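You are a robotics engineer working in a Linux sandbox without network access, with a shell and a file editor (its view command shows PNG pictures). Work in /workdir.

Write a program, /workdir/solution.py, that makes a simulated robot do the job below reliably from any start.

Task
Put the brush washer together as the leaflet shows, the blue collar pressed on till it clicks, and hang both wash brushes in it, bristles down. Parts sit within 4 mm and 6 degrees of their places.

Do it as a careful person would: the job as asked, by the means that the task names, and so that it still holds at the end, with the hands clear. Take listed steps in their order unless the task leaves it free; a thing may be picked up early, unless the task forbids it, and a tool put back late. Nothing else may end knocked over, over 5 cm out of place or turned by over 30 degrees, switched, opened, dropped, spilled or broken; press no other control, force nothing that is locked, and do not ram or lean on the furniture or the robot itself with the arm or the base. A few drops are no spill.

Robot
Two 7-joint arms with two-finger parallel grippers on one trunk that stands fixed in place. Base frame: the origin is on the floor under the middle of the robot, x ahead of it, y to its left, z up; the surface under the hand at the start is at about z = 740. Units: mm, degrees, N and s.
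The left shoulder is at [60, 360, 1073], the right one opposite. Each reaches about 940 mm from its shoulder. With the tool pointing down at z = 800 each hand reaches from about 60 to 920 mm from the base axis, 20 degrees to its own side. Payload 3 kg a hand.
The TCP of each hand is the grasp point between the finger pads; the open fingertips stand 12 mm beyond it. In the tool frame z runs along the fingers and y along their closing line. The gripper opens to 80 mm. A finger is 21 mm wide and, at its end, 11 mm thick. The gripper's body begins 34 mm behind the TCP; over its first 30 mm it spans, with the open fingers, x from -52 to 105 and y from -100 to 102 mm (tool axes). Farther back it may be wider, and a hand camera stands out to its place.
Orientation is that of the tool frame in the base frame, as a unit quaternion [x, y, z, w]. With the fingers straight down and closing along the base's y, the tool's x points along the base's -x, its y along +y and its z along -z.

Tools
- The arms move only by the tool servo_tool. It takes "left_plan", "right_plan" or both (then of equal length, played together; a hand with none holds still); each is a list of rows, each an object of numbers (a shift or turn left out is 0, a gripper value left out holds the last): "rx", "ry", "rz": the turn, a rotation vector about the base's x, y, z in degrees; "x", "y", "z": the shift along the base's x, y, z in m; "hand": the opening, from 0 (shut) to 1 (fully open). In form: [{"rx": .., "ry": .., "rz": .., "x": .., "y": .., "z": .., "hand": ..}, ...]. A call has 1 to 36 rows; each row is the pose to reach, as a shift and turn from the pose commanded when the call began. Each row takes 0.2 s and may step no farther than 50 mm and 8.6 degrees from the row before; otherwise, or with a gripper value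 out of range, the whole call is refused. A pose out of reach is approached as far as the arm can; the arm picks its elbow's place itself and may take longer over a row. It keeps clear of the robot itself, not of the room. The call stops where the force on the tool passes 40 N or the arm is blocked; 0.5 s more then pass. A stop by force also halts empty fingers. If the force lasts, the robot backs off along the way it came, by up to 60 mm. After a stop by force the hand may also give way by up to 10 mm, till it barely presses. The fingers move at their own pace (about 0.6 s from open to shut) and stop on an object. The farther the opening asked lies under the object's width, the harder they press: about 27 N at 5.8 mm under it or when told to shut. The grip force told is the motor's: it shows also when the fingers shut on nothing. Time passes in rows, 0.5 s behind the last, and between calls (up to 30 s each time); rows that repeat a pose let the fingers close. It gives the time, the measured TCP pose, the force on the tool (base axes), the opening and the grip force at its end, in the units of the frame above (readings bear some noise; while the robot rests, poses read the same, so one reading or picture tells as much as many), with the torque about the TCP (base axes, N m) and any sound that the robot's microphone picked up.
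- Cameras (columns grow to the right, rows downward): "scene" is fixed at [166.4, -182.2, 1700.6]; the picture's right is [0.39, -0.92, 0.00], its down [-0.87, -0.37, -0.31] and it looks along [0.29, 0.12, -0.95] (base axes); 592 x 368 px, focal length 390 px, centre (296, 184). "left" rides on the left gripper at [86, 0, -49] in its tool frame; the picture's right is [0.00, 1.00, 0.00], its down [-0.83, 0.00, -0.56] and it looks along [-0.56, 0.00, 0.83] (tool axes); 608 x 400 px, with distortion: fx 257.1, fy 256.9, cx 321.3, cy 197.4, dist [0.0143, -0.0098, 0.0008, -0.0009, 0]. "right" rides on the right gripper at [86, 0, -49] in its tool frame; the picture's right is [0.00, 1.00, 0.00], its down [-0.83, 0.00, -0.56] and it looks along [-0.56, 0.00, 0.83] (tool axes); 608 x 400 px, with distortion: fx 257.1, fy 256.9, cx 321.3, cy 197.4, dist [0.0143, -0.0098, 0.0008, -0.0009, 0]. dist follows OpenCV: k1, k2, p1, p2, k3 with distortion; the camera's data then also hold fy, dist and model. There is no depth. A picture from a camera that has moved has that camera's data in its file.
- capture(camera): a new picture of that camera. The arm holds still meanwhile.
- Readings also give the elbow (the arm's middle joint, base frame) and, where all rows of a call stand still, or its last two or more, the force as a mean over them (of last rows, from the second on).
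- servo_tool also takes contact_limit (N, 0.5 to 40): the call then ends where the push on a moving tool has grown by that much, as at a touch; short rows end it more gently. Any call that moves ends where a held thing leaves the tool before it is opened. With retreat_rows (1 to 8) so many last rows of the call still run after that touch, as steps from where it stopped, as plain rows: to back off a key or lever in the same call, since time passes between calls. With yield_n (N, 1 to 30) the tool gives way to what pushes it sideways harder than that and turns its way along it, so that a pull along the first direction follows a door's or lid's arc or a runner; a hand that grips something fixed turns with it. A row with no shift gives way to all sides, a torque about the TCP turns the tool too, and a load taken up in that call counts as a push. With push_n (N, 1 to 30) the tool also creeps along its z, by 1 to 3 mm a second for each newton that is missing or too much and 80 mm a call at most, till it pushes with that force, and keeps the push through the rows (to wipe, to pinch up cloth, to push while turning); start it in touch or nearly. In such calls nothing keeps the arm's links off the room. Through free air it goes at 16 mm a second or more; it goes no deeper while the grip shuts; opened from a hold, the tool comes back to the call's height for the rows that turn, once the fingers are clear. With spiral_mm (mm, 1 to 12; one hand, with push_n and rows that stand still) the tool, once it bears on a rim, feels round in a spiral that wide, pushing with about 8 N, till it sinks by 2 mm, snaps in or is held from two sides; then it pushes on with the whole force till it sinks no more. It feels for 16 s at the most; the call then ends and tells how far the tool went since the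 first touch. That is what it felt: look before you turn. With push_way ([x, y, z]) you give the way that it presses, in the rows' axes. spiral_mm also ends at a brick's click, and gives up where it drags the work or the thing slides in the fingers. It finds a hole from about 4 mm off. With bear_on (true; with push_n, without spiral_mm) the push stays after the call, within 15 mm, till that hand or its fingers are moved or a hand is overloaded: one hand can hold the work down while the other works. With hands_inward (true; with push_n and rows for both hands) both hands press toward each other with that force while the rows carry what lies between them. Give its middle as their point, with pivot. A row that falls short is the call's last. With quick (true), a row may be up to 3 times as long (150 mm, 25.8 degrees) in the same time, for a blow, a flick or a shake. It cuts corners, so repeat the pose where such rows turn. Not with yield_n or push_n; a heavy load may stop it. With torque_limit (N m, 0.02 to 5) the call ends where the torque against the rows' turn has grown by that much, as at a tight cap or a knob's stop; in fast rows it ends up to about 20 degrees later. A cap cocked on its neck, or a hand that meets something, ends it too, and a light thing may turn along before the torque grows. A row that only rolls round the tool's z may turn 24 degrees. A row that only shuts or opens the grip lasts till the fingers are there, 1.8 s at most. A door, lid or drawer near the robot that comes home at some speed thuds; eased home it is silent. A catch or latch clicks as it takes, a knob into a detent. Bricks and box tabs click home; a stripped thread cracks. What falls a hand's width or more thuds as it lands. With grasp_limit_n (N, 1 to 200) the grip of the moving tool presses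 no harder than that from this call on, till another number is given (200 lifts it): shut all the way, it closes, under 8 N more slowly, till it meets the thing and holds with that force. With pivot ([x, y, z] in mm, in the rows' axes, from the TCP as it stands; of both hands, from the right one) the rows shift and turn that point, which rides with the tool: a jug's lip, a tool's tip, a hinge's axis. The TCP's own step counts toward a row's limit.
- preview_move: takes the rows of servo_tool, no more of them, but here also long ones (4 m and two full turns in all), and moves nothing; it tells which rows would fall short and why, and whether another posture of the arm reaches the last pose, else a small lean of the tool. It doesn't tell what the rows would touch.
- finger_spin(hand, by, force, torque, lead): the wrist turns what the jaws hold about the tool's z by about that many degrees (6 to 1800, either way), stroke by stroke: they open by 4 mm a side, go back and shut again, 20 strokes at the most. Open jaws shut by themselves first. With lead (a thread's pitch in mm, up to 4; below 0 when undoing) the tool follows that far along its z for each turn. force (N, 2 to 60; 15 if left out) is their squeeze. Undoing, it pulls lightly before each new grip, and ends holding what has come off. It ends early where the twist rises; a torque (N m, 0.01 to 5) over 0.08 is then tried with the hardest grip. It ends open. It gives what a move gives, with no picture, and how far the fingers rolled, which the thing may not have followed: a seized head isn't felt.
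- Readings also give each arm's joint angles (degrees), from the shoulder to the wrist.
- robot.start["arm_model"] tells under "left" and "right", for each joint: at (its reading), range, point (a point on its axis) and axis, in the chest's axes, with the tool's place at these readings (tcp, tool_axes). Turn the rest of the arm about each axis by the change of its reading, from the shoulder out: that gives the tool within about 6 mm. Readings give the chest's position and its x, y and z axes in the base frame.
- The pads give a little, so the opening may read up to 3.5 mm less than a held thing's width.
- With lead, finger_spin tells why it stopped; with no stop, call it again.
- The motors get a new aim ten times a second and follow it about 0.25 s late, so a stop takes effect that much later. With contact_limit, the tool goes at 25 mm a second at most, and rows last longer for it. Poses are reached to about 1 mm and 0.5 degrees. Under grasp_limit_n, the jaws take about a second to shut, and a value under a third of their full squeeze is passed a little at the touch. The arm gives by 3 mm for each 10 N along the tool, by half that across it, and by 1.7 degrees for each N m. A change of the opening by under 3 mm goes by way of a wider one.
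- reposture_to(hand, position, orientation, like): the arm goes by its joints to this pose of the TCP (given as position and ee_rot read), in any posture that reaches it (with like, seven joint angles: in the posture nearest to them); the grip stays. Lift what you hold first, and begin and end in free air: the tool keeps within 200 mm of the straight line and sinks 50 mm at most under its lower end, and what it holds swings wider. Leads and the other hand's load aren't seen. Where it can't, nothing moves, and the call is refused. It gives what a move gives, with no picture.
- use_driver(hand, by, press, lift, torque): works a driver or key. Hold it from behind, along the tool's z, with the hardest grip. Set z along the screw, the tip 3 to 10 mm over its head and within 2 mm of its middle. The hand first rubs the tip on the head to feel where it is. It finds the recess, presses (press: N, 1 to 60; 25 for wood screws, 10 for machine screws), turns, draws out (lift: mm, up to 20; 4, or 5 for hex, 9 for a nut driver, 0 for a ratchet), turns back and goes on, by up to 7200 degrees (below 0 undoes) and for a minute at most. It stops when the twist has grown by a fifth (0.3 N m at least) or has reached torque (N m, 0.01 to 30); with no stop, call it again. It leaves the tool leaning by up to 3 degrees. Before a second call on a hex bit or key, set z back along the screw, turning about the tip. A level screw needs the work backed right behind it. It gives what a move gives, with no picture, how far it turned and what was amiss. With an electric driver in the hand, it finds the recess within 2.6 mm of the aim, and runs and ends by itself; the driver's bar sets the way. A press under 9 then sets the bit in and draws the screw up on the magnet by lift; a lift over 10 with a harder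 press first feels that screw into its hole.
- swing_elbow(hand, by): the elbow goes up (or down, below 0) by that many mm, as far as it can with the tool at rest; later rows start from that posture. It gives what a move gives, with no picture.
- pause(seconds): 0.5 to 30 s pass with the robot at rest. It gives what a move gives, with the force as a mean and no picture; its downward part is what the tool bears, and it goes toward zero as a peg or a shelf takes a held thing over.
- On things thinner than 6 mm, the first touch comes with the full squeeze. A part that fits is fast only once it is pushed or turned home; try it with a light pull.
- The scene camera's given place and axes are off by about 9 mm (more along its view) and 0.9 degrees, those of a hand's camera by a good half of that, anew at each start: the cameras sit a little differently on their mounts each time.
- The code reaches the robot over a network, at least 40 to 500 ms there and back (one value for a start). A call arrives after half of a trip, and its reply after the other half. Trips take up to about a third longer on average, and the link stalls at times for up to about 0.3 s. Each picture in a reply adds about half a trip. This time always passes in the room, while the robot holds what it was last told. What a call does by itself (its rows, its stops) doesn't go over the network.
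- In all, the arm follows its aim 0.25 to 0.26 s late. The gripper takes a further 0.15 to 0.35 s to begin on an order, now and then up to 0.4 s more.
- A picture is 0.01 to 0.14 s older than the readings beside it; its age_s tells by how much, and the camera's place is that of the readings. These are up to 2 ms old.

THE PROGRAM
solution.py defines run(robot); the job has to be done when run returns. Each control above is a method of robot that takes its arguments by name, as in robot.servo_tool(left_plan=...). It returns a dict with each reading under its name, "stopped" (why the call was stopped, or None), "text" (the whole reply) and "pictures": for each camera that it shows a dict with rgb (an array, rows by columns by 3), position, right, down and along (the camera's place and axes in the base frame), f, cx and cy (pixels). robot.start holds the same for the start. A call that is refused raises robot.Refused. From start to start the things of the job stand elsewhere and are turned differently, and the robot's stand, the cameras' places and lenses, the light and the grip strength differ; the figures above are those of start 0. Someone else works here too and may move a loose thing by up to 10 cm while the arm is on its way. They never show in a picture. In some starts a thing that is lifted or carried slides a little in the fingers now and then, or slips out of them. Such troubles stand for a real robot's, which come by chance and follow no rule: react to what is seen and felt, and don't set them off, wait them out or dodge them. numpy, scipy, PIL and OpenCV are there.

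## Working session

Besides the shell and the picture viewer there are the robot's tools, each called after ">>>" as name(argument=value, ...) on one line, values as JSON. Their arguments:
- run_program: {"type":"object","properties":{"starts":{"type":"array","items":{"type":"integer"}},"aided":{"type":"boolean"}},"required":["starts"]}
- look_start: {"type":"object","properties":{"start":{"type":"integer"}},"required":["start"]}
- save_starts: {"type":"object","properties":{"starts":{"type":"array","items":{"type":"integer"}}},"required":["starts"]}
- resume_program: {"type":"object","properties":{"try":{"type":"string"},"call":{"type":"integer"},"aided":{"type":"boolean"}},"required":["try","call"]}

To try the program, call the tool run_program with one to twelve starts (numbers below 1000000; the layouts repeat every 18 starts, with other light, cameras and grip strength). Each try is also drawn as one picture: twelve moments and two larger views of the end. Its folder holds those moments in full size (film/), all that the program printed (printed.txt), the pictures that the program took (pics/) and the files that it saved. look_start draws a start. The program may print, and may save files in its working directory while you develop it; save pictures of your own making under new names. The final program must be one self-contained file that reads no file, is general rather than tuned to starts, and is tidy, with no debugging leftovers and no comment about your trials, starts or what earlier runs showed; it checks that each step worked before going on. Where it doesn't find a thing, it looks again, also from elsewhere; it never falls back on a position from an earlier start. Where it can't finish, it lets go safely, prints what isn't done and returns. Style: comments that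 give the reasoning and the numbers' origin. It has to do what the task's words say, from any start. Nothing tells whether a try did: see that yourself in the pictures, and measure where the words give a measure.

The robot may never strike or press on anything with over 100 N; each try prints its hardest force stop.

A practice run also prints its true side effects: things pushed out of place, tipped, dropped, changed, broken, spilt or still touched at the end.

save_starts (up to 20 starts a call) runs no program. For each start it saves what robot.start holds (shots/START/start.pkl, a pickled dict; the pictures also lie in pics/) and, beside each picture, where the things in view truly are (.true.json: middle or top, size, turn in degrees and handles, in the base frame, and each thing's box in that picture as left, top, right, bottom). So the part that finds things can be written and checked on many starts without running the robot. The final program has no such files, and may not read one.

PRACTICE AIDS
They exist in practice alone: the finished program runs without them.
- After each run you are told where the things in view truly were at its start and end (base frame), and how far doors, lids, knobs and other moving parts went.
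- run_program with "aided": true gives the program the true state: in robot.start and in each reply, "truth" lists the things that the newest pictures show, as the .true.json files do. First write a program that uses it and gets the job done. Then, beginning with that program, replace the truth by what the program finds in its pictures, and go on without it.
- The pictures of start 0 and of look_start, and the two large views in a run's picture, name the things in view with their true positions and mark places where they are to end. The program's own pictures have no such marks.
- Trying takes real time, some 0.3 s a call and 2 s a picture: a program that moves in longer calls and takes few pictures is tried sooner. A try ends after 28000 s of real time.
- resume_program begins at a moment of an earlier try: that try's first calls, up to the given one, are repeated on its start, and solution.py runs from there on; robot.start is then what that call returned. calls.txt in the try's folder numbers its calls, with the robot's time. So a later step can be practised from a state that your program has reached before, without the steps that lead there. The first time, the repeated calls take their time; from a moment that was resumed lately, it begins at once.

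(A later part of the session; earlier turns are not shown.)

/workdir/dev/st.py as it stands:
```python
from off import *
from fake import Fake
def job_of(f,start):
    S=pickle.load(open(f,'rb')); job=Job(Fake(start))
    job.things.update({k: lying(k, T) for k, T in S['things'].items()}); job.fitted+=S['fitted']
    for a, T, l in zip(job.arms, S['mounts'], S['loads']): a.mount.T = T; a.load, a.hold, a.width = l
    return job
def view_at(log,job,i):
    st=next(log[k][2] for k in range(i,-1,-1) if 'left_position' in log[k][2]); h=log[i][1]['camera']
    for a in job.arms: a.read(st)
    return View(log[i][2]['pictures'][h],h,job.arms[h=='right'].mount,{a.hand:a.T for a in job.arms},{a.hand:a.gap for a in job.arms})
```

```bash
cd /workdir; cat src/e_chain.py src/f_room.py
```

```text
# ------------------------------------------------------------------ the arms

DOWN = frame(-Z, -X)        # fingers straight down, camera toward the robot
MOUNT = frame((-0.5623, 0, 0.8269), Y, (86, 0, -48.7))      # the hand camera in the tool frame, as stated


def hand_balls(gap):
    """The hand as balls (x, y, z, radius) in the tool frame, from the stated sizes and its pictures."""
    balls = []
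    for side in (1, -1):
        # A finger's pad, its inner side and its back, which slopes outward by about 30 degrees.
        for z, out, radius in ((9, 3, 3), (3, 3, 3), (-4, 3, 3), (-11, 10, 4), (-19, 15, 5), (-28, 20, 6),
                               (9, 9.5, 3), (3, 13, 3), (-4, 17, 3), (-11, 20, 4), (-19, 23, 5), (-28, 27, 6)):
            balls += [(x * (10.5 - radius), side * (gap / 2 + out), z, radius) for x in (-1, 0, 1)]
        balls += [(x, side * (gap / 2 + out), 11, 1) for x in (-9.5, 9.5) for out in (1, 10)]      # the tip's corners
    # Its body is a block 64 wide and 204 long that begins 34 behind the TCP; small balls fill out its edges.
    # It is taken 3 to 6 mm larger, as a slight turn of the hand moves its ends a good deal.
    balls += [(0, y, z, 35) for y in np.linspace(-72, 72, 7) for z in (-65, -97)]
    balls += [(x, y, -42, 13) for x in (-24, 24) for y in np.linspace(-95, 95, 15)]
    balls += [(x, y, z, 14) for y in (-95, 95) for x, z in [(-8, -42), (8, -42)] + list(
        itertools.product((-24, 24), (-42, -56, -70, -86, -102, -118)))]
    balls += [(x, y, z, 5) for x in (-47, -36) for y in (-11, 0, 11) for z in (-41, -55, -68)]     # the box at its back
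    balls += [(abs(y) / 5 - 44, y, z, 11) for y in (-78, -56, -34, 34, 56, 78) for z in (-45, -64)]     # and its flanks
    balls += [(89, y, -53, 17) for y in (-4, 4)] + [(x, 0, -52 - 0.47 * (95 - x), 8) for x in (35, 50, 65)]  # the camera
    balls += [(0, 0, -135, 48), (45, -45, -132, 28), (45, 45, -132, 28), (0, 0, -195, 55), (0, 0, -250, 55)]
    return np.array(balls, float)


class Chain:
    """One arm's joints, from robot.start['arm_model']."""

    EASY = np.array([5, -10, 0, 130, 0, 60, -45.0])         # a posture with the elbow up, as the arms start
    SPAN = np.array([70, 90, 45, 90, 130, 130, 350.0])      # how readily each joint may leave it

    def __init__(self, model, chest, side):
        self.side = side        # 1 for the left arm, -1 for its mirror image on the right
        self.zero = np.array(model['at'], float)
        self.low, self.high = np.array(model['range'], float).T
        self.points = apply(chest, model['point'])
        self.axes = unit(np.array(model['axis']) @ chest[:3, :3].T)
        x, _, z = np.array(model['tool_axes'], float)
        self.tool = chest @ frame(z, x, model['tcp'])

    def forward(self, q):
        """For rows of joint angles: the tool's poses, and the joints' places and axes."""
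        q = np.radians(np.atleast_2d(q) - self.zero)
        T, places, axes = np.tile(np.eye(4), (len(q), 1, 1)), [], []
        for i in range(7):
            places.append(T[:, :3, :3] @ self.points[i] + T[:, :3, 3])
            axes.append(T[:, :3, :3] @ self.axes[i])
            K = np.cross(np.eye(3), self.axes[i])
            R = np.eye(3) + np.sin(q[:, i, None, None]) * K + (1 - np.cos(q[:, i, None, None])) * (K @ K)
            joint = np.tile(np.eye(4), (len(q), 1, 1))
            joint[:, :3, :3], joint[:, :3, 3] = R, self.points[i] - R @ self.points[i]
            T = T @ joint
        return T @ self.tool, np.stack(places, 1), np.stack(axes, 1)

    def balls(self, q):
        """The arm's links between shoulder and wrist as balls, for each row of joint angles."""
        tools, at, axes = self.forward(q)
        bend = at[:, 3] + 82 * unit(np.cross(axes[:, 3], axes[:, 4])) * np.sign(
            ((at[:, 4] - at[:, 3]) * np.cross(axes[:, 3], axes[:, 4])).sum(1, keepdims=True))
        balls = [(at[:, 1] + s * (at[:, 2] - at[:, 1]), r) for s, r in ((0, 100), (0.35, 80), (0.7, 80))] + [(at[:, 3], 100)]
        balls += [(bend + s * (at[:, 4] - bend), 72) for s in (0.25, 0.45, 0.65, 0.85, 1)]
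        # The forearm passes beside the wrist, and reaches 135 mm out along its cross axis.
        forearm, aside = unit(bend - at[:, 5]), self.side * unit(np.cross(tools[:, :3, 2], at[:, 6] - at[:, 5]))
        balls += [(at[:, 5] + back * forearm + out * aside, r) for back, out, r in (
            (0, 82, 74), (60, 85, 58), (120, 72, 52), (180, 45, 58))]
        return np.stack([np.column_stack([centre, np.full(len(at), r)]) for centre, r in balls], 1)

    def strain(self, q):
        """How awkward postures are, and its slope: far from the easy one, or near a joint's end."""
        under, over = np.maximum(self.low + 30 - q, 0) / 18, np.maximum(q - self.high + 30, 0) / 18
        away = (q - self.EASY) / self.SPAN
        return (away ** 2 + under ** 2 + over ** 2).sum(-1), 2 * away / self.SPAN + (over - under) / 9

    def solve(self, goals, seeds, relax=True):
        """Joint angles for each goal pose, starting from its seed, and their cost (inf if out of reach)."""
        goals, q = np.asarray(goals), np.array(seeds, float)
        for step in range(60 if relax else 12):
            T, at, axes = self.forward(q)
            # Turns are weighed by a lever of 300 mm so that they compare with shifts.
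            J = np.concatenate([np.cross(axes, T[:, None, :3, 3] - at) / 300, axes], 2).transpose(0, 2, 1)
            miss = np.hstack([(goals[:, :3, 3] - T[:, :3, 3]) / 300, Rotation.from_matrix(
                goals[:, :3, :3] @ T[:, :3, :3].transpose(0, 2, 1)).as_rotvec()])
            JJ = J @ J.transpose(0, 2, 1)
            back = J.transpose(0, 2, 1) @ np.linalg.inv(JJ + 1e-3 * np.eye(6))
            dq = np.degrees(back @ miss[..., None])[..., 0]
            if relax and step < 52:
                dq -= 150 * ((np.eye(7) - back @ J) @ self.strain(q)[1][..., None])[..., 0]
            dq /= np.maximum(1, np.abs(dq).max(1, keepdims=True) / 20)
            q = np.clip(q + dq, self.low + 6, self.high - 6)
        # Near a singular posture small corrections of the tool would take large joint moves.
        cost = self.strain(q)[0] + (0.15 / np.sqrt(np.linalg.eigvalsh(JJ)[:, 0] + 1e-9)) ** 2
        return q, np.where(np.linalg.norm(miss, axis=1) < 0.004, cost, np.inf)

    def postures(self, goals, near=None):
        """The best posture for each goal and its cost; one far from `near` costs a little more."""
        seeds = [self.EASY + (0, 0, 0, 0, a, 0, b) for a in (-50, 50) for b in (-110, 0, 110)]
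        seeds += [] if near is None else [near]
        q, cost = self.solve(np.repeat(goals, len(seeds), 0), np.tile(seeds, (len(goals), 1)))
        if near is not None:
            cost += np.linalg.norm(q - near, axis=1) / 400
        q, cost = q.reshape(len(goals), -1, 7), cost.reshape(len(goals), -1)
        return q[np.arange(len(goals)), cost.argmin(1)], cost.min(1)


def between(A, B, share):
    """The pose so far along the straight way from A to B."""
    R = Rotation.from_rotvec(share * rotvec(B @ inv(A)), degrees=True).as_matrix() @ A[:3, :3]
    return pose(R, A[:3, 3] + share * (B[:3, 3] - A[:3, 3]))


def apart(A, B):
    return norm(A[:3, 3] - B[:3, 3]), norm(rotvec(A @ inv(B)))


def paced(way, step, swing=7.5):
    """Poses along a way, at most `step` mm and `swing` degrees apart, easing in and out."""
    lengths = [max(d / step, a / swing, 1e-6) for d, a in (apart(A, B) for A, B in zip(way, way[1:]))]
    marks = np.r_[0, np.cumsum(lengths)]
    count = int(np.ceil(marks[-1])) + (2 if marks[-1] > 0.3 else 0)
    speed = np.minimum(1, np.minimum(np.arange(count) + 1, count - np.arange(count)) / 3 + 0.17)
    index = np.interp(np.cumsum(speed) / speed.sum() * marks[-1], marks, np.arange(len(way)))
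    return [between(way[min(int(i), len(way) - 2)], way[min(int(i), len(way) - 2) + 1], i - min(int(i), len(way) - 2))
            for i in index]


# ------------------------------------------------------------------ the room

TABLE = 740.0       # stated with the task
APART = 60.0        # the robot halts an arm whose hand comes within about 50 mm of the other one

# What is fixed to the board, and what stands round the bench, in the board's frame.
FIXTURES = [Box(lo, hi, step=1000) for lo, hi in (
    ((-165, -240, -BOARD_THICK), (165, 240, 0)),
    ((95, -38, 0), (125, -30, 8)), ((95, 40, 0), (125, 48, 8)),                 # the post's rests
    *(((x - 4, y - 10, 0), (x + 4, y + 10, 14)) for x in (-11.5, -113.5) for y in (-131, -196)),    # the brushes'
    ((300, -2000, 520), (2000, 2000, 2000)),        # a shelf
    ((530, -2000, 0), (2000, 2000, 2000)),          # the wall behind
    ((-2000, 680, 0), (2000, 2000, 2000)))]         # the wall on the left
SHEET = Box((0, -212, 0), (150, 212, 308), step=1000)       # the leaflet with its prop, in a frame that leans with it


_DBG = False # DEV
class Setback(Exception):
    """Something did not go as expected; the step has to be begun anew."""


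class NoWay(Setback):
    """An arm cannot get where it should."""


class Room:
    """Where the things are believed to be."""

    def __init__(self):
        self.things = {}
        self.doubted = set()        # things that have to be sought anew
        self.latched = False        # whether the collar's catch holds

    def listen(self, reply):
        """The collar snaps as its catch takes, and pops as it lets go."""
        if reply.get('heard'): print('      heard', reply['heard']) # DEV
        for sound in re.findall('snap|pop', str(reply.get('heard'))):
            self.latched = sound == 'snap'
        return reply

    def parts(self, but=()):
        return [thing for name, thing in self.things.items() if name not in ('board', 'leaflet', *but)]

    def clearance(self, balls, skip=()):
        """The narrowest gap between each set of balls and the room, up to 60 mm, leaving out the things named."""
        P, radius = balls[..., :3].reshape(-1, 3), balls[..., 3].ravel()
        gap = np.minimum(60, P[:, 2] - radius - TABLE)
        obstacles = [(thing.T, BOUNDS[thing.name], thing.solids) for thing in self.parts(skip)]
        if 'board' in self.things:
            obstacles += [(self.things['board'].T, box, [box]) for box in FIXTURES]
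        if 'leaflet' in self.things:
            obstacles.append((self.things['leaflet'].T @ turn(Y, 30), SHEET, [SHEET]))
        for T, bounds, solids in obstacles:
            local = apply(inv(T), P)
            near = np.flatnonzero(np.maximum(bounds.lo - local, local - bounds.hi).max(1) - radius < gap)
            for solid in solids if len(near) else ():
                gap[near] = np.minimum(gap[near], solid.distance(local[near]) - radius[near])
        return gap.reshape(balls.shape[:-1]).min(-1)

    def bears(self, thing):
        """Whether a part touches something without reaching into it, as far as pictures can tell."""
        return abs(self.clearance(part_balls(thing.name, thing.T)[None], skip=[thing.name])[0] + 1) < 3.5


def carried(balls, poses):
    """The balls as they lie in each of the poses."""
    poses = np.asarray(poses)
    P = balls[:, :3] @ poses[:, :3, :3].transpose(0, 2, 1) + poses[:, None, :3, 3]
    return np.concatenate([P, np.broadcast_to(balls[:, 3:], (*P.shape[:2], 1))], 2)


def part_balls(name, T):
    return np.column_stack([apply(T, SKIN[name]), np.ones(len(SKIN[name]))])


def part_clearance(sets, thing):
    """The narrowest gap between each set of balls and one thing."""
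    P = apply(inv(thing.T), sets[..., :3].reshape(-1, 3))
    gaps = BOUNDS[thing.name].distance(P)
    near = gaps < sets[..., 3].ravel() + 10
    gaps[near] = np.minimum.reduce([solid.distance(P[near]) for solid in thing.solids])
    return (gaps.reshape(sets.shape[:-1]) - sets[..., 3]).min(-1)


def spacing(sets, balls):
    """The narrowest gap between each set of balls and one other set."""
    gaps = cdist(sets[..., :3].reshape(-1, 3), balls[:, :3]) - balls[:, 3]
    return (gaps.min(1).reshape(sets.shape[:-1]) - sets[..., 3]).min(-1)


# ------------------------------------------------------------ moving one arm

class Arm:
    def __init__(self, robot, hand, room):
        self.robot, self.hand, self.room = robot, hand, room
        chest = pose(np.array(robot.start['chest axes']).T, robot.start['chest position'])
        self.side = 1 if hand == 'left' else -1
        self.chain = Chain(robot.start['arm_model'][hand], chest, self.side)
        self.mount = Unknown(np.eye(4), (5, 5, 5, 0.7, 0.7, 0.7))       # the stated doubt of the camera's place
        self.rest = shift((320, 440, 1090) if hand == 'left' else (290, -560, 1090)) @ DOWN     # high, beside the board
        self.other = None
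        # The part in the fingers: its name, its pose in the tool frame and its thickness there.
        self.load, self.hold, self.width = None, None, None
        self.read(robot.start)

    def read(self, reply):
        def value(key):
            return np.array(reply[f'{self.hand}_{key}'], float)

        self.T = pose(Rotation.from_quat(value('ee_rot')).as_matrix(), value('position'))
        self.q, self.gap = value('joint angles'), float(value('finger_gap'))
        self.force = value('mean force' if f'{self.hand}_mean force' in reply else 'force') # DEV
        self.torque = value('torque') # DEV
        self.squeeze, self.reply = float(value('grasp_force')), self.room.listen(reply)

    def play(self, poses, opening=None, **options):
        """Moves the tool through the poses and tells why it stopped, if it did."""
        poses, start, stopped = list(poses), self.T, None
        while poses and not stopped:
            rows = []
            # A row's turn is a rotation vector, so one call must stay short of half a turn.
            while poses and len(rows) < 36 and apart(poses[0], start)[1] < 165:
                last = poses.pop(0)
                step = np.r_[(last[:3, 3] - start[:3, 3]) / 1000, rotvec(last @ inv(start))]
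                rows.append(dict(zip(('x', 'y', 'z', 'rx', 'ry', 'rz'), step.tolist())))
                if opening is not None:
                    rows[-1]['hand'] = opening / 80
            self.read(self.robot.servo_tool(**{f'{self.hand}_plan': rows}, **options))
            start, stopped = last, self.reply['stopped'] or 'leant on' in self.reply['text'] and 'the arm was blocked'
            self.check_load()
        return stopped

    def check_load(self):
        if self.load and THINNEST < self.gap < self.width - 5:      # the fingers may still be closing
            stopped = self.reply['stopped']
            self.read(dict(self.robot.pause(seconds=1), stopped=stopped))
        if self.load and self.gap < THINNEST:
            print('      lost:', self.reply['stopped'], self.gap, self.T[:3, 3], _extra(self)) # DEV
            name, self.load = self.load, None
            self.room.things[name].T = self.T @ self.hold       # where it was last, to be sought from
            self.room.doubted.add(name)
            raise Setback(f'the {name} has slipped out of the fingers')

    def line(self, T, step=25, **options):
        """Goes straight to a pose. Two rows at rest let the arm catch up with its aim."""
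        for _ in range(2):
            stopped = self.play(paced([self.T, T], step) + [T, T], **options)
            if stopped or max(apart(self.T, T)) < 4:
                return stopped
            print('      short', apart(self.T, T), _extra(self)) # DEV
        raise Setback(f'the {self.hand} arm fell short')

    def press(self, force, travel):
        """Pushes down with up to this force, a mm a row. The arm itself gives by up to 0.3 mm a newton."""
        self.play([shift(0, 0, -far) @ self.T for far in range(1, round(travel + 0.3 * force) + 4)], contact_limit=force)

    def grip(self, opening):
        self.play([self.T] * 4, opening)

    def look(self):
        arms = (self, self.other)
        picture = self.room.listen(self.robot.capture(camera=self.hand))['pictures'][self.hand]
        return View(picture, self.hand, self.mount, {a.hand: a.T for a in arms}, {a.hand: a.gap for a in arms})

    def tool_balls(self):
        balls = hand_balls(self.gap)
        return np.vstack([balls, part_balls(self.load, self.hold)]) if self.load else balls

    def body(self, q):
        """The hand with its load, and the links, as balls for each posture."""
        return carried(self.tool_balls(), self.chain.forward(q)[0]), self.chain.balls(q)

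    def clearance(self, q):
        """For each posture the narrowest gap to the room, to the other arm and to this arm's own foot."""
        hand, links = self.body(q)
        body, other = np.hstack([hand, links]), np.hstack(self.other.body(self.other.q))[0]
        feet = np.array([(60, y, z, 105.0) for y in (-360, 360) for z in (780, 880, 980)])
        return np.minimum.reduce([self.room.clearance(body, skip=[self.load]), spacing(hand, feet),
                                  spacing(body, other) - (APART - 22)])

    def route(self, goal):
        """Postures that lead to the goal in the clear, or None. Tries the joints' straight way, then
        ways by higher or nearer stops, shortest first."""
        seeds = np.linspace(self.q, goal, 3)
        tools = self.chain.forward(seeds)[0]
        tools[1, :3, 3] = (tools[0, :3, 3] + tools[2, :3, 3]) / 2
        lifts = [(0, 0, 50), (0, 0, 120), (0, 120 * self.side, 100), (0, 0, 220), (-90, 0, 60), (-90, 0, 170), (70, 0, 150),
                 (0, 250 * self.side, 180)]
        stops, cost = self.chain.solve([shift(lift) @ T for T in tools for lift in lifts],
                                       np.repeat(seeds, len(lifts), 0), relax=False)
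        stops = np.vstack([self.q, goal, self.chain.postures([self.rest])[0], stops])
        room_left = self.clearance(stops)
        first, middle, last = ([i for i in range(3 + k * len(lifts), 3 + (k + 1) * len(lifts))
                                if np.isfinite(cost[i - 3]) and room_left[i] > 15] for k in range(3))
        ways = [[]] + [[a] for a in [2] + first + middle + last] + [[a, b] for a in first for b in last]
        ways += [[a, m, b] for a in first[:3] for m in middle + [2] for b in last[:3]]

        def span(a, b):     # the joints near the shoulder move the hand the most
            return norm((stops[a] - stops[b]) * (3, 3, 2, 2, 1, 1, 1))

        @functools.cache
        def leg(a, b):
            q = np.linspace(stops[a], stops[b], 3 + int(span(a, b) / 7))
            # 25 mm is kept on the way, but where an end is tighter the margin may grow from there.
            far = cdist(self.chain.forward(q)[0][:, :3, 3], tools[::2, :3, 3])
            return q if (self.clearance(q) > np.minimum(25, (room_left[:2] - 3 + 0.1 * far).min(1))).all() else None

        ways = [list(zip([0, *way], [*way, 1])) for way in ways]
        for way in sorted(ways, key=lambda way: sum(span(*ends) for ends in way)):
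            if all(leg(*ends) is not None for ends in way):
                return np.vstack([leg(*ends) for ends in way])
        return None

    def repose(self, q, T):
        """Goes to the pose T by the joints, into the posture q."""
        try:
            self.read(self.robot.reposture_to(hand=self.hand, position=T[:3, 3].tolist(), like=q.tolist(),
                                              orientation=Rotation.from_matrix(T[:3, :3]).as_quat().tolist()))
        except self.robot.Refused:
            return
        self.check_load()

    def follow(self, way, T, opening=None):
        """Leads the tool where these postures would, ending in the pose T, and tells whether it got there."""
        poses = [self.T, *self.chain.forward(way[1:-1])[0], T]
        stopped = self.play(paced(poses, 22 if self.load else 45) + [T], opening)
        if np.abs(self.q - way[-1]).max() > 25 or stopped: print('      follow', self.hand, self.q.round(), way[-1].round(), apart(self.T, T), stopped) # DEV
        if stopped and re.search('force|blocked', stopped):
            raise Setback(f'the {self.hand} arm met something on its way')
        # The robot picks its own posture, which may drift off the planned one and toward a joint's end.
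        strayed = np.abs(self.q - way[-1]).max() > 25 or max(apart(self.T, T)) > 6
        if strayed and self.clearance(np.linspace(self.q, way[-1], 12)).min() > 15:
            self.repose(way[-1], T)
        return max(apart(self.T, T)) < 8

    def rate(self, ways):
        """For each way (poses to go through in straight lines) the posture to begin in, and the worst cost on it."""
        first, cost = self.chain.postures(ways[:, 0], self.q)
        q = first
        for k in range(ways.shape[1]):
            if k:
                before, (q, strain) = q, self.chain.solve(ways[:, k], q, relax=False)
                cost = np.maximum(cost, np.where(np.abs(q - before).max(1) < 60, strain, np.inf))
            cost[self.room.clearance(self.chain.balls(q), skip=[self.load]) < 12] = np.inf
        return first, cost

    def go(self, goals, cost=0.0, margin=20, opening=None):
        """Travels to the best of the poses that can be reached in the clear, and tells which that was.
        A goal may also be a way to be taken next; the arm then goes to its first pose."""
        ways = np.array(goals).reshape(len(goals), -1, 4, 4)
        cost = np.zeros(len(ways)) + cost
        cost[self.room.clearance(carried(self.tool_balls(), ways[:, 0]), skip=[self.load]) < margin] = np.inf
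        order = np.argsort(cost)[:np.isfinite(cost).sum()]
        for batch in (order[i:i + 30] for i in range(0, len(order), 30)):
            q, strain = self.rate(ways[batch])
            total = np.where(self.clearance(q) < margin, np.inf, cost[batch] + strain)
            if _DBG: print('go batch', self.hand, len(order), np.isfinite(strain).sum(), np.isfinite(total).sum()) # DEV
            for i in np.argsort(total)[:min(4, np.isfinite(total).sum())]:
                way = self.route(q[i])
                if _DBG: print('go', self.hand, batch[i], '%.1f' % total[i], q[i], 'route' if way is not None else None, self.clearance(np.array([self.q, q[i]]))) # DEV
                if way is not None and self.follow(way, ways[batch[i], 0], opening):
                    return batch[i]
        raise NoWay(f'the {self.hand} arm has no clear way')

    def park(self):
        if apart(self.T, self.rest)[0] > 20:
            self.go([self.rest])

    def make_room(self):
        """Sends the other arm to its rest; if this one bars its way, this one goes first."""
        try:
            self.other.park()
        except NoWay:
            self.park()
            self.other.park()


def viewpoint(target, toward, dip, distance, roll=0):
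    """The tool's pose for its camera to look at a point, along the bearing `toward` and down by `dip`."""
    sight = heading(toward) * np.cos(np.radians(dip)) - Z * np.sin(np.radians(dip))
    return frame(sight, heading(toward + 90), target - distance * sight) @ turn(Z, roll) @ inv(MOUNT)
```

```bash
cd /workdir; cat src/c_fit.py src/d_find.py
```

```text
# ------------------------------------------------- fitting shapes to pictures

def nudged(T, step):
    """T shifted by step[:3] and turned by step[3:] about its own axes."""
    R = Rotation.from_matrix(T[:3, :3]) * Rotation.from_rotvec(step[3:], degrees=True)      # sheds rounding errors
    return pose(R.as_matrix(), apply(T, step[:3]))


def offset(A, B):
    """The step that nudges A onto B."""
    D = inv(A) @ B
    return np.r_[D[:3, 3], rotvec(D)]


class Unknown:
    """A pose to be fitted, with what is known of it beforehand: a guess and its spread."""

    def __init__(self, T, spread, axes=None):
        self.T = T
        self.expect(spread, axes)

    def expect(self, spread, axes=None):
        """Takes the present pose as the guess. The spread is along and round its own axes, or those given."""
        A = np.eye(4) if axes is None else inv(axes) @ self.T
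        R, p = A[:3, :3], A[:3, 3]
        carry = np.block([[R, np.radians(np.cross(p, R.T).T)], [0 * R, R]]) / np.array(spread, float)[:, None]
        self.guess, self.weight = self.T, carry.T @ carry


class Thing(Unknown):
    """A part, the board or the leaflet, posed in the base frame."""

    def __init__(self, name, T, spread=(20, 20, 20, 15, 15, 15), axes=None):
        self.name, self.solids = name, SHAPES[name]
        super().__init__(T, spread, axes)

    def expect(self, spread, axes=None):
        super().expect(spread, axes)
        if self.name == 'post':     # its faces mirror their surroundings, so pictures mislead about its roll
            self.weight[5, 5] += 1 / 0.2 ** 2

    @property
    def middle(self):
        return apply(self.T, MIDDLE[self.name])

    def edges(self, eye):
        """Points and tangents, in its own frame, of the edges that face the eye."""
        eye = apply(inv(self.T), eye)
        local, tangent, facing = (np.concatenate(a) for a in zip(*(solid.edges(eye) for solid in self.solids)))
        return local[facing], tangent[facing]


def hidden(P, eye, things):
    """Which points lie behind one of the things."""
    far, rays = np.linalg.norm(P - eye, axis=1), unit(P - eye)
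    behind = np.zeros(len(P), bool)
    for thing in things:
        back = inv(thing.T)
        source, own = apply(back, eye), rays @ back[:3, :3].T
        near = np.flatnonzero(BOUNDS[thing.name].first_hit(source, own) < far)
        for solid in thing.solids if len(near) else ():
            behind[near] |= solid.first_hit(source, own[near]) < far[near] - 2.5
    return behind


class View:
    """A hand camera's picture. Its true place is the stated one, corrected by the fitted error of the
    camera's mount and by this picture's own share of noise in the arm's readings."""

    def __init__(self, picture, hand, mount, tools, gaps):
        self.hand, self.mount, self.tools, self.gaps = hand, mount, tools, gaps
        self.stated = frame(picture['along'], picture['right'], picture['position'])
        self.noise = Unknown(np.eye(4), (0.4, 0.4, 0.4, 0.1, 0.1, 0.1))
        self.f = np.array([picture['f'], picture.get('fy', picture['f'])], float)
        self.centre = np.array([picture['cx'], picture['cy']], float)
        self.lens = np.array(picture.get('dist', np.zeros(5)), float)
        self.rgb = np.asarray(picture['rgb'], np.uint8)
        self.smooth = cv2.GaussianBlur(self.rgb.astype(np.float32), (0, 0), 0.7)
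        self.size = np.array(self.rgb.shape[1::-1])
        self.open = np.ones(self.rgb.shape[:2], np.uint8)
        self.mask_hands()

    @property
    def T(self):
        return self.stated @ self.mount.T @ self.noise.T

    def project(self, P):
        """The pixels of points, and the points in the camera's frame."""
        C = apply(inv(self.T), P)
        x, y = (C[:, :2] / np.maximum(C[:, 2:], 1e-3)).T
        k1, k2, p1, p2, k3 = self.lens
        r2 = np.minimum(x * x + y * y, 2.5)     # the lens formula folds back far outside the picture
        gain = 1 + r2 * (k1 + r2 * (k2 + r2 * k3))
        x, y = x * gain + 2 * p1 * x * y + p2 * (r2 + 2 * x * x), y * gain + p1 * (r2 + 2 * y * y) + 2 * p2 * x * y
        return np.column_stack([x, y]) * self.f + self.centre, C

    def mask_hands(self):
        """Marks where the hands hide the scene."""
        for hand, tool in self.tools.items():
            balls = hand_balls(self.gaps[hand])
            if hand == self.hand:
                balls = balls[balls[:, 0] < 30]
            pixels, C = self.project(apply(tool, balls[:, :3]))
            for (u, v), point, radius in zip(pixels, C, balls[:, 3]):
                if point[2] > radius + 15 and max(abs(u), abs(v)) < 2000:
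                    reach = (radius + 1.5) * self.f[0] * norm(point) / point[2] ** 2 + 1
                    cv2.circle(self.open, (round(u), round(v)), round(reach), 0, -1)

    def shows(self, pixels, C, margin=5):
        inside = (C[:, 2] > 25) & (pixels > margin).all(1) & (pixels < self.size - margin).all(1)
        u, v = np.clip(pixels, 0, self.size - 1).astype(int).T
        return inside & (self.open[v, u] > 0)

    def outline(self, thing, others):
        """The thing's edges in sight: points in its own frame, their pixels and the normals there."""
        T, eye = thing.T, self.T[:3, 3]
        local, tangent = thing.edges(eye)
        pixels, C = self.project(apply(T, local))
        keep = np.flatnonzero(self.shows(pixels, C))
        keep = keep[~hidden(apply(T, local[keep]), eye, [thing] + [o for o in others if o.name != thing.name])]
        along = unit(self.project(apply(T, local[keep] + 0.1 * tangent[keep]))[0] - pixels[keep])
        return local[keep], pixels[keep], along[:, ::-1] * (-1, 1)

    def sample(self, pixels, image=None):
        pixels = pixels.astype(np.float32)
        return cv2.remap(self.smooth if image is None else image, pixels[..., 0], pixels[..., 1], cv2.INTER_CUBIC,
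                         borderMode=cv2.BORDER_REPLICATE)

    def find_edges(self, pixels, normals, reach):
        """For each pixel the best edge within reach across it: how far off it lies, and how sure it is (0 to 1)."""
        s = np.arange(-np.ceil(reach) - 1, np.ceil(reach) + 1.1, 0.5)
        line = pixels[:, None] + s[:, None] * normals[:, None]
        aside = normals[:, None, ::-1] * (-1, 1)
        left, right = self.sample(line - aside), self.sample(line + aside)
        profile = (left + right + 2 * self.sample(line)) / 4
        slope = np.linalg.norm(profile[:, 2:] - profile[:, :-2], axis=2)
        crossing = np.linalg.norm(left - right, axis=2)[:, 2:-2] / 2       # an edge that runs another way
        s, before, at, after = s[2:-2], slope[:, :-2], slope[:, 1:-1], slope[:, 2:]
        peak = (at >= before) & (at > after) & (crossing < 0.6 * at + 1)
        best = (peak * np.sqrt(at) * np.exp(-0.5 * (s / reach) ** 2)).argmax(1)
        before, at, after, peak = (a[np.arange(len(best)), best] for a in (before, at, after, peak))
        # Grain and the wood's figure give slopes of up to about 4 grey levels a pixel.
        return (s[best] + 0.25 * (before - after) / np.minimum(before - 2 * at + after, -1e-3) * peak,
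                peak * np.clip((at - 3) / 10, 0, 1))


def fit(things, views, others=(), reaches=(6, 4, 3, 2, 1.5), cameras=1):
    """Moves the things' poses till their edges lie on the pictures' edges; `others` only hide things.
    The search narrows through `reaches`, in pixels. With `cameras` 1 each picture's noise is fitted too,
    with 2 also the cameras' mounts."""
    unknowns = list(things) + [view.noise for view in views] * (cameras > 0)
    unknowns += list(dict.fromkeys(view.mount for view in views)) * (cameras > 1)
    column = {unknown: slice(6 * i, 6 * i + 6) for i, unknown in enumerate(unknowns)}
    for reach in reaches:
        blocks, gaps, sure = [], [], []
        for view in views:
            for thing in things:
                local, pixels, normals = view.outline(thing, list(things) + list(others))
                if len(local) == 0:
                    continue
                gap, strength = view.find_edges(pixels, normals, reach)
                T = inv(view.T) @ thing.T
                C = apply(T, local)
                # How each gap changes as its point moves in the camera's frame.
                pull = np.column_stack([normals, -(normals * C[:, :2]).sum(1) / C[:, 2]]) * view.f[0] / C[:, 2:]
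                J = np.zeros((len(local), 6 * len(unknowns)))
                own = pull @ T[:3, :3]
                J[:, column[thing]] = np.hstack([own, np.radians(np.cross(local, own))])
                for camera in (view.noise, view.mount)[:cameras]:
                    J[:, column[camera]] = -np.hstack([pull, np.radians(np.cross(C, pull))])
                blocks.append(J), gaps.append(gap), sure.append(strength)
        if not blocks:
            return
        J, gaps, sure = np.vstack(blocks), np.concatenate(gaps), np.concatenate(sure)
        prior = block_diag(*(unknown.weight for unknown in unknowns))
        drift = np.concatenate([offset(unknown.guess, unknown.T) for unknown in unknowns])
        step = np.zeros(len(drift))
        for width in reach * np.array([1, 0.6, 0.4, 0.3]):
            # Neighbouring points share their errors, so each counts as if good to 1 pixel only.
            weight = sure / (1 + ((gaps - J @ step) / width) ** 2) ** 2
            information = (J.T * weight) @ J + prior
            step = np.linalg.solve(information, (J.T * weight) @ gaps - prior @ drift)
        for unknown in unknowns:
            unknown.T = nudged(unknown.T, step[column[unknown]])
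    covariance = np.linalg.inv(information)
    for unknown in unknowns:
        unknown.doubt = covariance[column[unknown], column[unknown]]


def agreement(thing, views, others=()):
    """The thing's edge points in sight, in its own frame, and how well the pictures bear out each (0 to 1)."""
    points, agree = [np.empty((0, 3))], [[]]
    for view in views:
        local, pixels, normals = view.outline(thing, others)
        if len(pixels):
            gap, strength = view.find_edges(pixels, normals, 2)
            points.append(local), agree.append(np.minimum(1, 2 * strength) * np.exp(-0.5 * (gap / 0.8) ** 2))
    return np.vstack(points), np.concatenate(agree)


def support(thing, views, others=()):
    """The share of the thing's edges in sight that the pictures bear out; a mere handful counts for less."""
    agree = agreement(thing, views, others)[1]
    return float(agree.sum() / (len(agree) + 8))


# ------------------------------------------------------------ finding a thing

# Hue and least saturation of the painted parts. The wood is duller than the yellow brush in any light.
PAINT = {'collar': (215, 0.45), 'hanger': (3, 0.4), 'yellow': (49, 0.58), 'green': (135, 0.35)}

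# How each thing may lie, likeliest first: its turn about its x and y axes, and the bearings worth trying.
ROUND, ANY = [0], np.arange(0, 360, 10)
LIES = {
    'board': [(0, 0, np.arange(-15, 15.1, 1.5))],
    'leaflet': [(0, 0, np.arange(-24, 24.1, 1.5))],
    'pot': [(0, 0, np.arange(0, 360, 6))],
    'sieve': [(0, 0, ROUND), (0, 16, ANY[::3]), (0, 36, ANY[::2]), (0, 115, ANY)],
    'collar': [(0, 0, ROUND), (0, 12, ANY[::3]), (180, 0, ROUND), (0, 28, ANY[::3]), (180, 20, ANY[::3])],
    'post': [(0, 90, np.arange(0, 180, 3)), (0, 83, np.arange(0, 360, 3))],
    'hanger': [(0, 0, ANY), (0, 10, ANY), (0, -10, ANY), (20, 0, ANY), (-20, 0, ANY), (90, 0, ANY), (-90, 0, ANY),
               (180, 9, ANY)],
    'yellow': [(0, 90, np.arange(0, 360, 3))],
    'green': [(0, 90, np.arange(0, 360, 3))],
}


def paint(view, name):
    """How much each pixel has the part's colour, from 0 to 1."""
    hue, saturation, value = cv2.split(cv2.cvtColor(view.smooth / 255, cv2.COLOR_RGB2HSV))
    off = np.abs((hue - PAINT[name][0] + 180) % 360 - 180)
    wide = 12 if name in ('yellow', 'hanger') else 30       # the brown ferrules lie between these two
    return (np.clip((wide - off) / 5 + 1, 0, 1) * np.clip((saturation - PAINT[name][1]) / 0.12 + 0.5, 0, 1)
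            * np.clip(value / 0.05 - 1, 0, 1))


def painted_points(name):
    """Points well inside the painted bulk of a part."""
    if name == 'collar':
        return np.array(circle(0, 0, 9, 39, 16))
    if name == 'hanger':
        return np.array([(x, y, 6) for x in (-85, -64, -58, -30, -20, -10, 0) for y in (-5, 5)] + [(0, 0, 19)] * 2, float)
    return np.outer(np.arange(66, 175, 8), Z)


def colouring(thing, views, others):
    """How much of the part's colour the pictures show where it should be."""
    if thing.name not in PAINT:
        return 1.0
    P, seen = apply(thing.T, painted_points(thing.name)), []
    for view in views:
        pixels, C = view.project(P)
        keep = view.shows(pixels, C) & ~hidden(P, view.T[:3, 3], [o for o in others if o.name != thing.name])
        if keep.any():
            seen += list(view.sample(pixels[keep][None], paint(view, thing.name))[0])
    return float(np.sum(seen) / (len(seen) + 1))


def belief(thing, views, others):
    """How well edges and colour bear out a pose. True poses score about 0.6 or more, false ones under 0.4."""
    if thing.name == 'post':        # any straight rim resembles its sides, so it has to show its ends too
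        local, agree = agreement(thing, views, others)
        ends = agree[at_post_end(local)]
        return float(agree.sum() / (len(agree) + 8) * min(1.0, (ends.sum() + 1) / (len(ends) + 2) / 0.4))
    return support(thing, views, others) * min(1.0, colouring(thing, views, others) / 0.5)


def at_post_end(local):
    return np.abs(local[:, 2] - POST_LENGTH / 2) > POST_LENGTH / 2 - 1


class Chart:
    """The pictures laid out as maps of level planes. What truly lies in a plane falls on the same spot of its
    map from every camera. A map has 8 layers for edges of 8 directions, and one for the part's colour."""

    CELL = 2.5

    def __init__(self, name, views, known, area):
        self.views, self.maps = views, {}
        # The maps reach beyond the area as far as the thing may stick out of it.
        self.border = int(np.linalg.norm(SKIN[name] - MIDDLE[name], axis=1).max() / self.CELL) + 4
        self.corner = np.array(area[0], float)
        self.size = tuple(((area[1] - self.corner) / self.CELL).astype(int))
        self.colours = [paint(view, name) if name in PAINT else np.ones(view.open.shape, np.float32) for view in views]
        self.free = [view.open.copy() for view in views]
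        for view, free in zip(views, self.free):
            for thing in known:
                pixels, C = view.project(apply(thing.T, SKIN[thing.name]))
                if thing.name not in (name, 'board') and (C[:, 2] > 25).sum() > 2:
                    cv2.fillConvexPoly(free, cv2.convexHull(pixels[C[:, 2] > 25].round().astype(np.int32)), 0)
                elif (thing.name, name) == ('board', 'post'):       # its rim would outshine the grey post
                    rim = np.vstack([Line(BOARD_RIM - depth * Z, step=2).points for depth in (0, 5, BOARD_THICK)])
                    pixels, C = view.project(apply(thing.T, rim))
                    for u, v in pixels[view.shows(pixels, C, 0)]:
                        cv2.circle(free, (round(u), round(v)), 2, 0, -1)

    def level(self, z):
        z = 3 * round(z / 3)
        if z not in self.maps:
            size = tuple(n + 2 * self.border for n in self.size)
            grid = (np.indices(size).reshape(2, -1).T - self.border) * self.CELL + self.corner
            P = np.column_stack([grid, np.full(len(grid), z)])
            total, weights = np.zeros((9, *size), np.float32), np.full(size, 0.05, np.float32)
            for view, free, colour in zip(self.views, self.free, self.colours):
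                pixels, C = view.project(P)
                # A view counts by its pixels to the mm, which fall off with distance and slant.
                sharp = view.f[0] * abs(view.T[2, 3] - z) / (C * C).sum(1) * (C[:, 2] > 0.55 * np.linalg.norm(C, axis=1))
                u, v = pixels.T.reshape(2, *size).astype(np.float32)
                weight = cv2.erode(cv2.remap(free, u, v, cv2.INTER_NEAREST), None) * np.minimum(
                    sharp, 0.6).reshape(size).astype(np.float32)
                image = cv2.remap(view.smooth, u, v, cv2.INTER_LINEAR)
                dx, dy = cv2.Sobel(image, -1, 0, 1) / 4, cv2.Sobel(image, -1, 1, 0) / 4
                # Doubled angles, as an edge and its reverse are the same edge.
                cos2, sin2 = (dx * dx - dy * dy).sum(2), 2 * (dx * dy).sum(2)
                power = np.hypot(cos2, sin2) + 1e-6
                strength = 1 - np.exp(-np.sqrt(power) / 30)
                for k in range(8):
                    match = np.maximum(0, -(cos2 * math.cos(k * np.pi / 4) + sin2 * math.sin(k * np.pi / 4)) / power)
                    total[k] += weight * strength * match ** 2
                total[8] += weight * cv2.remap(colour, u, v, cv2.INTER_LINEAR)
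                weights += weight
            total /= weights
            # Hatching of all directions at once, as in print or clutter, is no sign of any one edge.
            total[:8] -= 0.5 * total[:8].mean(0)
            self.maps[z] = total
        return self.maps[z]

    def mean(self, points, layers):
        """The mean of the maps under these points, for each place that their origin could have."""
        total = np.zeros(self.size, np.float32)
        for point, layer in zip(points, layers):
            i, j = np.round(point[:2] / self.CELL).astype(int) + self.border
            total += self.level(point[2])[layer, i:i + self.size[0], j:j + self.size[1]]
        return total / len(points)

    def scan(self, name, lie, floors, count):
        """The likeliest poses of a thing that lies in this way on one of the floors."""
        found = []
        for floor in floors:
            T = turn(Y, lie[1]) @ turn(X, lie[0])
            middle = apply(T, MIDDLE[name])
            low = 0 if name in ('board', 'leaflet') else apply(T, SKIN[name])[:, 2].min()
            thing = Thing(name, shift(-middle[0], -middle[1], floor - low) @ T)
            local, tangent = thing.edges(4000 * Z)
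            P, along = apply(thing.T, local), tangent @ T[:3, :3].T
            keep = np.flatnonzero(~hidden(P, 4000 * Z, [thing]) & (np.abs(along[:, 2]) < 0.9) & (P[:, 2] < floor + 100))
            groups = [keep[np.linspace(0, len(keep) - 1, min(len(keep), 70)).astype(int)]]
            if name == 'post':
                groups.append(keep[at_post_end(local[keep])])
            for yaw in lie[2]:
                spin, score = turn(Z, yaw), 1.0
                layers = np.round((np.degrees(np.arctan2(along[:, 1], along[:, 0])) + yaw) / 22.5).astype(int) % 8
                for group in groups:
                    score = score * np.maximum(0, self.mean(apply(spin, P[group]), layers[group]))
                if name in PAINT:
                    inside = apply(spin @ thing.T, painted_points(name))
                    score *= self.mean(inside, [8] * len(inside))
                for _ in range(3):
                    i, j = np.unravel_index(score.argmax(), self.size)
                    place = np.array([i, j]) * self.CELL + self.corner
                    found.append((score[i, j], place, yaw, shift(*place, 0) @ spin @ thing.T))
                    score[max(i - 8, 0):i + 9, max(j - 8, 0):j + 9] = 0
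        best = []
        for score, place, yaw, T in sorted(found, key=lambda row: -row[0]):
            if score > 0.003 and all(norm(place - p) > 15 or abs((yaw - a + 180) % 360 - 180) > 35 for p, a, _ in best):
                best.append((place, yaw, T))
                if len(best) == count:
                    break
        return [T for _, _, T in best]


def lying(name, T):
    """A thing that rests about so: it may be elsewhere on the bench, but hardly higher, and only small things tip."""
    rise, tip = (2, 0.05) if name in ('board', 'leaflet', 'pot') else (5, 8)
    if name == 'post' and abs(T[2, 2]) < 0.9:       # on one of its faces
        T = frame(T[:3, 2], Z, T[:3, 3])
    return Thing(name, T, (12, 12, rise, tip, tip, 10), shift(apply(T, MIDDLE[name])))


def refine(thing, views, others, reaches=(6, 4, 3, 2, 1.5, 1.5)):
    """Fits one thing with the cameras held fast, and tells how well it is borne out."""
    fit([thing], views, others, reaches, cameras=0)
    return belief(thing, views, others)


def polish(thing, views, others, trials, enough):
    """Fits a thing, and unless it is then well borne out, fits it again from each trial pose and keeps the best."""
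    score = refine(thing, views, others)
    for trial in trials:
        if score > enough:
            break
        before, thing.T = thing.T, trial
        borne = refine(thing, views, others, (8, 6, 4, 3, 2, 1.5))
        thing.T, score = (thing.T, borne) if borne > score + 0.01 else (before, score)
    return score


def jostled(thing, axes, steps):
    """The thing's pose shifted and turned by each of the steps, either way, in the frame `axes`."""
    return [nudged(axes, sign * np.array(step, float)) @ inv(axes) @ thing.T for step in steps for sign in (1, -1)]


def find(name, views, known, area, floors, count=3, possible=lambda thing: True):
    """The best possible pose for a thing in an area (its least and greatest x and y), and how well it is borne out."""
    chart, best, score = Chart(name, views[-6:], known, area), None, 0.0
    if name in PAINT:       # only where its colour is strongest is worth a close search
        colour = cv2.GaussianBlur(chart.level(floors[0] + 12)[8], (0, 0), 8)
        spots = (np.argwhere(colour >= 0.7 * colour.max()) - chart.border) * chart.CELL + chart.corner
        if colour.max() < 0.02:
            return None, 0.0
        chart = Chart(name, views[-6:], known, (spots.min(0) - 35, spots.max(0) + 35))
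    for lie in LIES[name]:
        things = [lying(name, T) for T in chart.scan(name, lie, floors, count)]
        for borne, thing in sorted(((refine(thing, views, known), thing) for thing in things), key=lambda r: -r[0])[:3]:
            if name in ORDER and score < 0.6:
                thing = lying(name, thing.T)
                steps = [(*(5 * thing.T[:3, 2]), 0, 0, 0), (0, 0, 8, 0, 0, 0), (0, 0, 0, 7, 0, 0), (0, 0, 0, 0, 7, 0)]
                trials = [lying(name, T).T for T in jostled(thing, shift(thing.middle), steps)]
                borne = polish(thing, views, known, trials, 0.72)
            if borne > score and possible(thing):
                best, score = thing, borne
        if score >= 0.6:
            break
    return best, score


def calibrate(pot, board, views):
    """Fits the cameras' mounts, with pot and board as the target. Returns how well the worst view bears the pot out."""
    for view in views:
        # The stated place may be too far off for the fit to catch, so the pot is first sought in each view alone.
        seen, _ = find('pot', [view], [], (pot.middle[:2] - 45, pot.middle[:2] + 45), [board.T[2, 3]], count=2)
        if seen is not None and angle(seen.T[:3, 0], pot.T[:3, 0]) < 10:
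            view.noise.T = inv(view.stated @ view.mount.T) @ pot.T @ inv(seen.T) @ view.T
    fit([pot], views, reaches=(3, 3, 2), cameras=2)
    fit([board], views, [pot], reaches=(16, 10, 6, 4), cameras=0)
    fit([pot, board], views, reaches=(4, 3, 2, 1.5, 1.5), cameras=2)
    return min(support(pot, [view]) for view in views if len(view.outline(pot, [])[0]) > 60)
```

```bash
cd /workdir/dev; cat t23.py; echo ------; cat t24.py; echo -----; cat logwrap.py; echo ----; cat brief.sh; cat ed.py; nproc
```

```text
from st import *
run,st,name=sys.argv[1],int(sys.argv[2]),sys.argv[3]; n=int(run.split('start')[1])%18
job=job_of(f'../runs/{run}/state_{st}.pkl',n); th=job.things[name]; H=HANDLING[name]; print(th.T)
t=time.time(); print(len(open_grips(job.room,th)),'grips')
print('direct',plan_pick(job.room,job.arms,th,seats(name,job.things),H.depth,H.fall) is not None, time.time()-t)
print('detour',plan_pick(job.room,job.arms,th,free_spots(job.room,th),10,6) is not None, time.time()-t)
------
from st import *
run,st,name=sys.argv[1],int(sys.argv[2]),sys.argv[3]; n=int(run.split('start')[1])%18
job=job_of(f'../runs/{run}/state_{st}.pkl',n); th=job.things[name]; room=job.room
for g in grips(name):
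    T=th.T@g.tool
    if T[2,2]<-0.45 and abs(T[2,1])<0.3:
        B=hand_balls(opening_for(g.width)); a=room.clearance(carried(B,[T])[0][:,None],skip=[name]); B2=hand_balls(g.width+5); b=part_clearance(carried(B2,[T])[0][:,None],th)
        print(g.tool[:3,3],'lean %.0f'%angle(g.tool[:3,2],-Z),'down %.2f'%T[2,2],'room %.1f'%a.min(),B[a.argmin()],'self %.1f'%b.min(),B2[b.argmin()])
-----


# ---- development only: record all calls for replay
import pickle as _pk, time as _tm, traceback as _tb
np.set_printoptions(suppress=True, linewidth=170, precision=2)
_run = run
import builtins as _b
_LOG = open('log.txt', 'w')
def print(*a, **k):
    _b.print(*a, **k, file=_LOG, flush=True)
    if not str(a[0]).startswith((' ', '--', '!!', 'calib')): _b.print(*a, **k)
class _Rec:
    def __init__(s, r):
        s._r = r; s.start = dict(_STATE['start'], **r.start) if _STATE else r.start; s.Refused = r.Refused; s.log = [('start', {}, s._slim(s.start))]
    def _slim(s, d):
        d = dict(d)
        if d.get('pictures'):
            d['pictures'] = {k: dict(p, rgb=cv2.imencode('.png', np.asarray(p['rgb'], np.uint8))[1]) for k, p in d['pictures'].items()}
        return d
    def __getattr__(s, n):
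        def f(**kw):
            try: d = getattr(s._r, n)(**kw)
            except s.Refused as e:
                s.log.append((n, kw, {'refused': str(e)})); print('   [refused]', n, str(e)[:200]); raise
            s.log.append((n, kw, s._slim(d))); return d
        return f
def run(robot):
    r = _Rec(robot); globals()['_R'] = r; t = _tm.time()
    try: _run(r)
    finally:
        _pk.dump(r.log, open('calls.pkl', 'wb')); print('calls', len(r.log), 'pictures', sum(l[0] == 'capture' for l in r.log), 'real %.0f cpu %.0f' % (_tm.time() - t, _tm.process_time()))
_STATE = None
def _checkpoint(job):
    n = len(_R.log) - 1 + (_STATE or {}).get('n', 0)
    print('-- call', n, 'clock', job.arms[0].reply.get('clock'), 'cpu %.0f' % _tm.process_time(), job.fitted)
    _pk.dump(dict(n=n, things={k: t.T for k, t in job.things.items()}, mounts=[a.mount.T for a in job.arms], fitted=list(job.fitted), doubted=set(job.doubted), loads=[(a.load, a.hold, a.width) for a in job.arms],
                  start={k: v for k, v in _R.start.items() if k != 'pictures'}), open('state_%d.pkl' % n, 'wb'))
def _setback(job):
    print('!! setback at call', len(_R.log) - 1, [(a.hand, a.load, a.gap, a.T[:3, 3]) for a in job.arms], job.doubted)
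    globals()['_N'] = globals().get('_N', 0) + 1
    if _N > _MAXN: job.TRIES = 0
_MAXN = 10
def _restore(job):
    if _STATE:
        job.things.update({k: lying(k, T) for k, T in _STATE['things'].items()}); job.fitted += _STATE['fitted']; job.surveyed = True; job.room.latched = 'collar' in job.fitted; job.doubted.update(_STATE.get('doubted', ()))
        for a, T, l in zip(job.arms, _STATE['mounts'], _STATE['loads']): a.mount.T = T; a.load, a.hold, a.width = l
def _extra(arm):
    return {k: (v[:150] if isinstance(v, str) else v) for k, v in arm.reply.items() if k not in ('text', 'pictures', 'clock', 'truth', 'stopped', 'stops so far') and not k.startswith(('left_', 'right_', 'chest')) and 'allow' not in k}
----
#!/bin/bash
# setbacks and oddities of runs
for r in "$@"; do echo "== $r"; grep -E "^(survey|sieve|collar|post|hanger|yellow|green|last look):|lost:|short|leant|refused|spiral h|Not done|put together|Error|^calls|on washer|heard (pop|thud|crack)" $r/log.txt | cut -c1-170; 
awk '/^   held/{s=$0; sub(/.*slid \[/,"",s); sub(/\].*/,"",s); split(s,a," "); if (a[1]^2+a[3]^2>9 || a[5]^2>9) print "   SLID",$2,$4,s}' $r/log.txt; done
def sub(f,a,b,n=1):
    f='/workdir/src/'+f.removesuffix('.py')+'.py' if '/' not in f else f
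    s=open(f).read(); assert s.count(a)>=1,(f,a); assert n==0 or s.count(a)==1,('many',f,a); open(f,'w').write(s.replace(a,b))
2
```

```bash
cd /workdir; cat runs/020_start43/printed.txt | tail -40 | cut -c1-220
```

```text
sieve: the sieve has slipped out of the fingers
sieve: no grip on the sieve leads to its place
sieve: no grip on the sieve leads to its place
sieve: no grip on the sieve leads to its place
sieve: no grip on the sieve leads to its place
sieve: no grip on the sieve leads to its place
sieve: no grip on the sieve leads to its place
sieve: no grip on the sieve leads to its place
Not done: sieve, collar, post, hanger, yellow, green, last look.
calls 87 pictures 37 real 823 cpu 186
```

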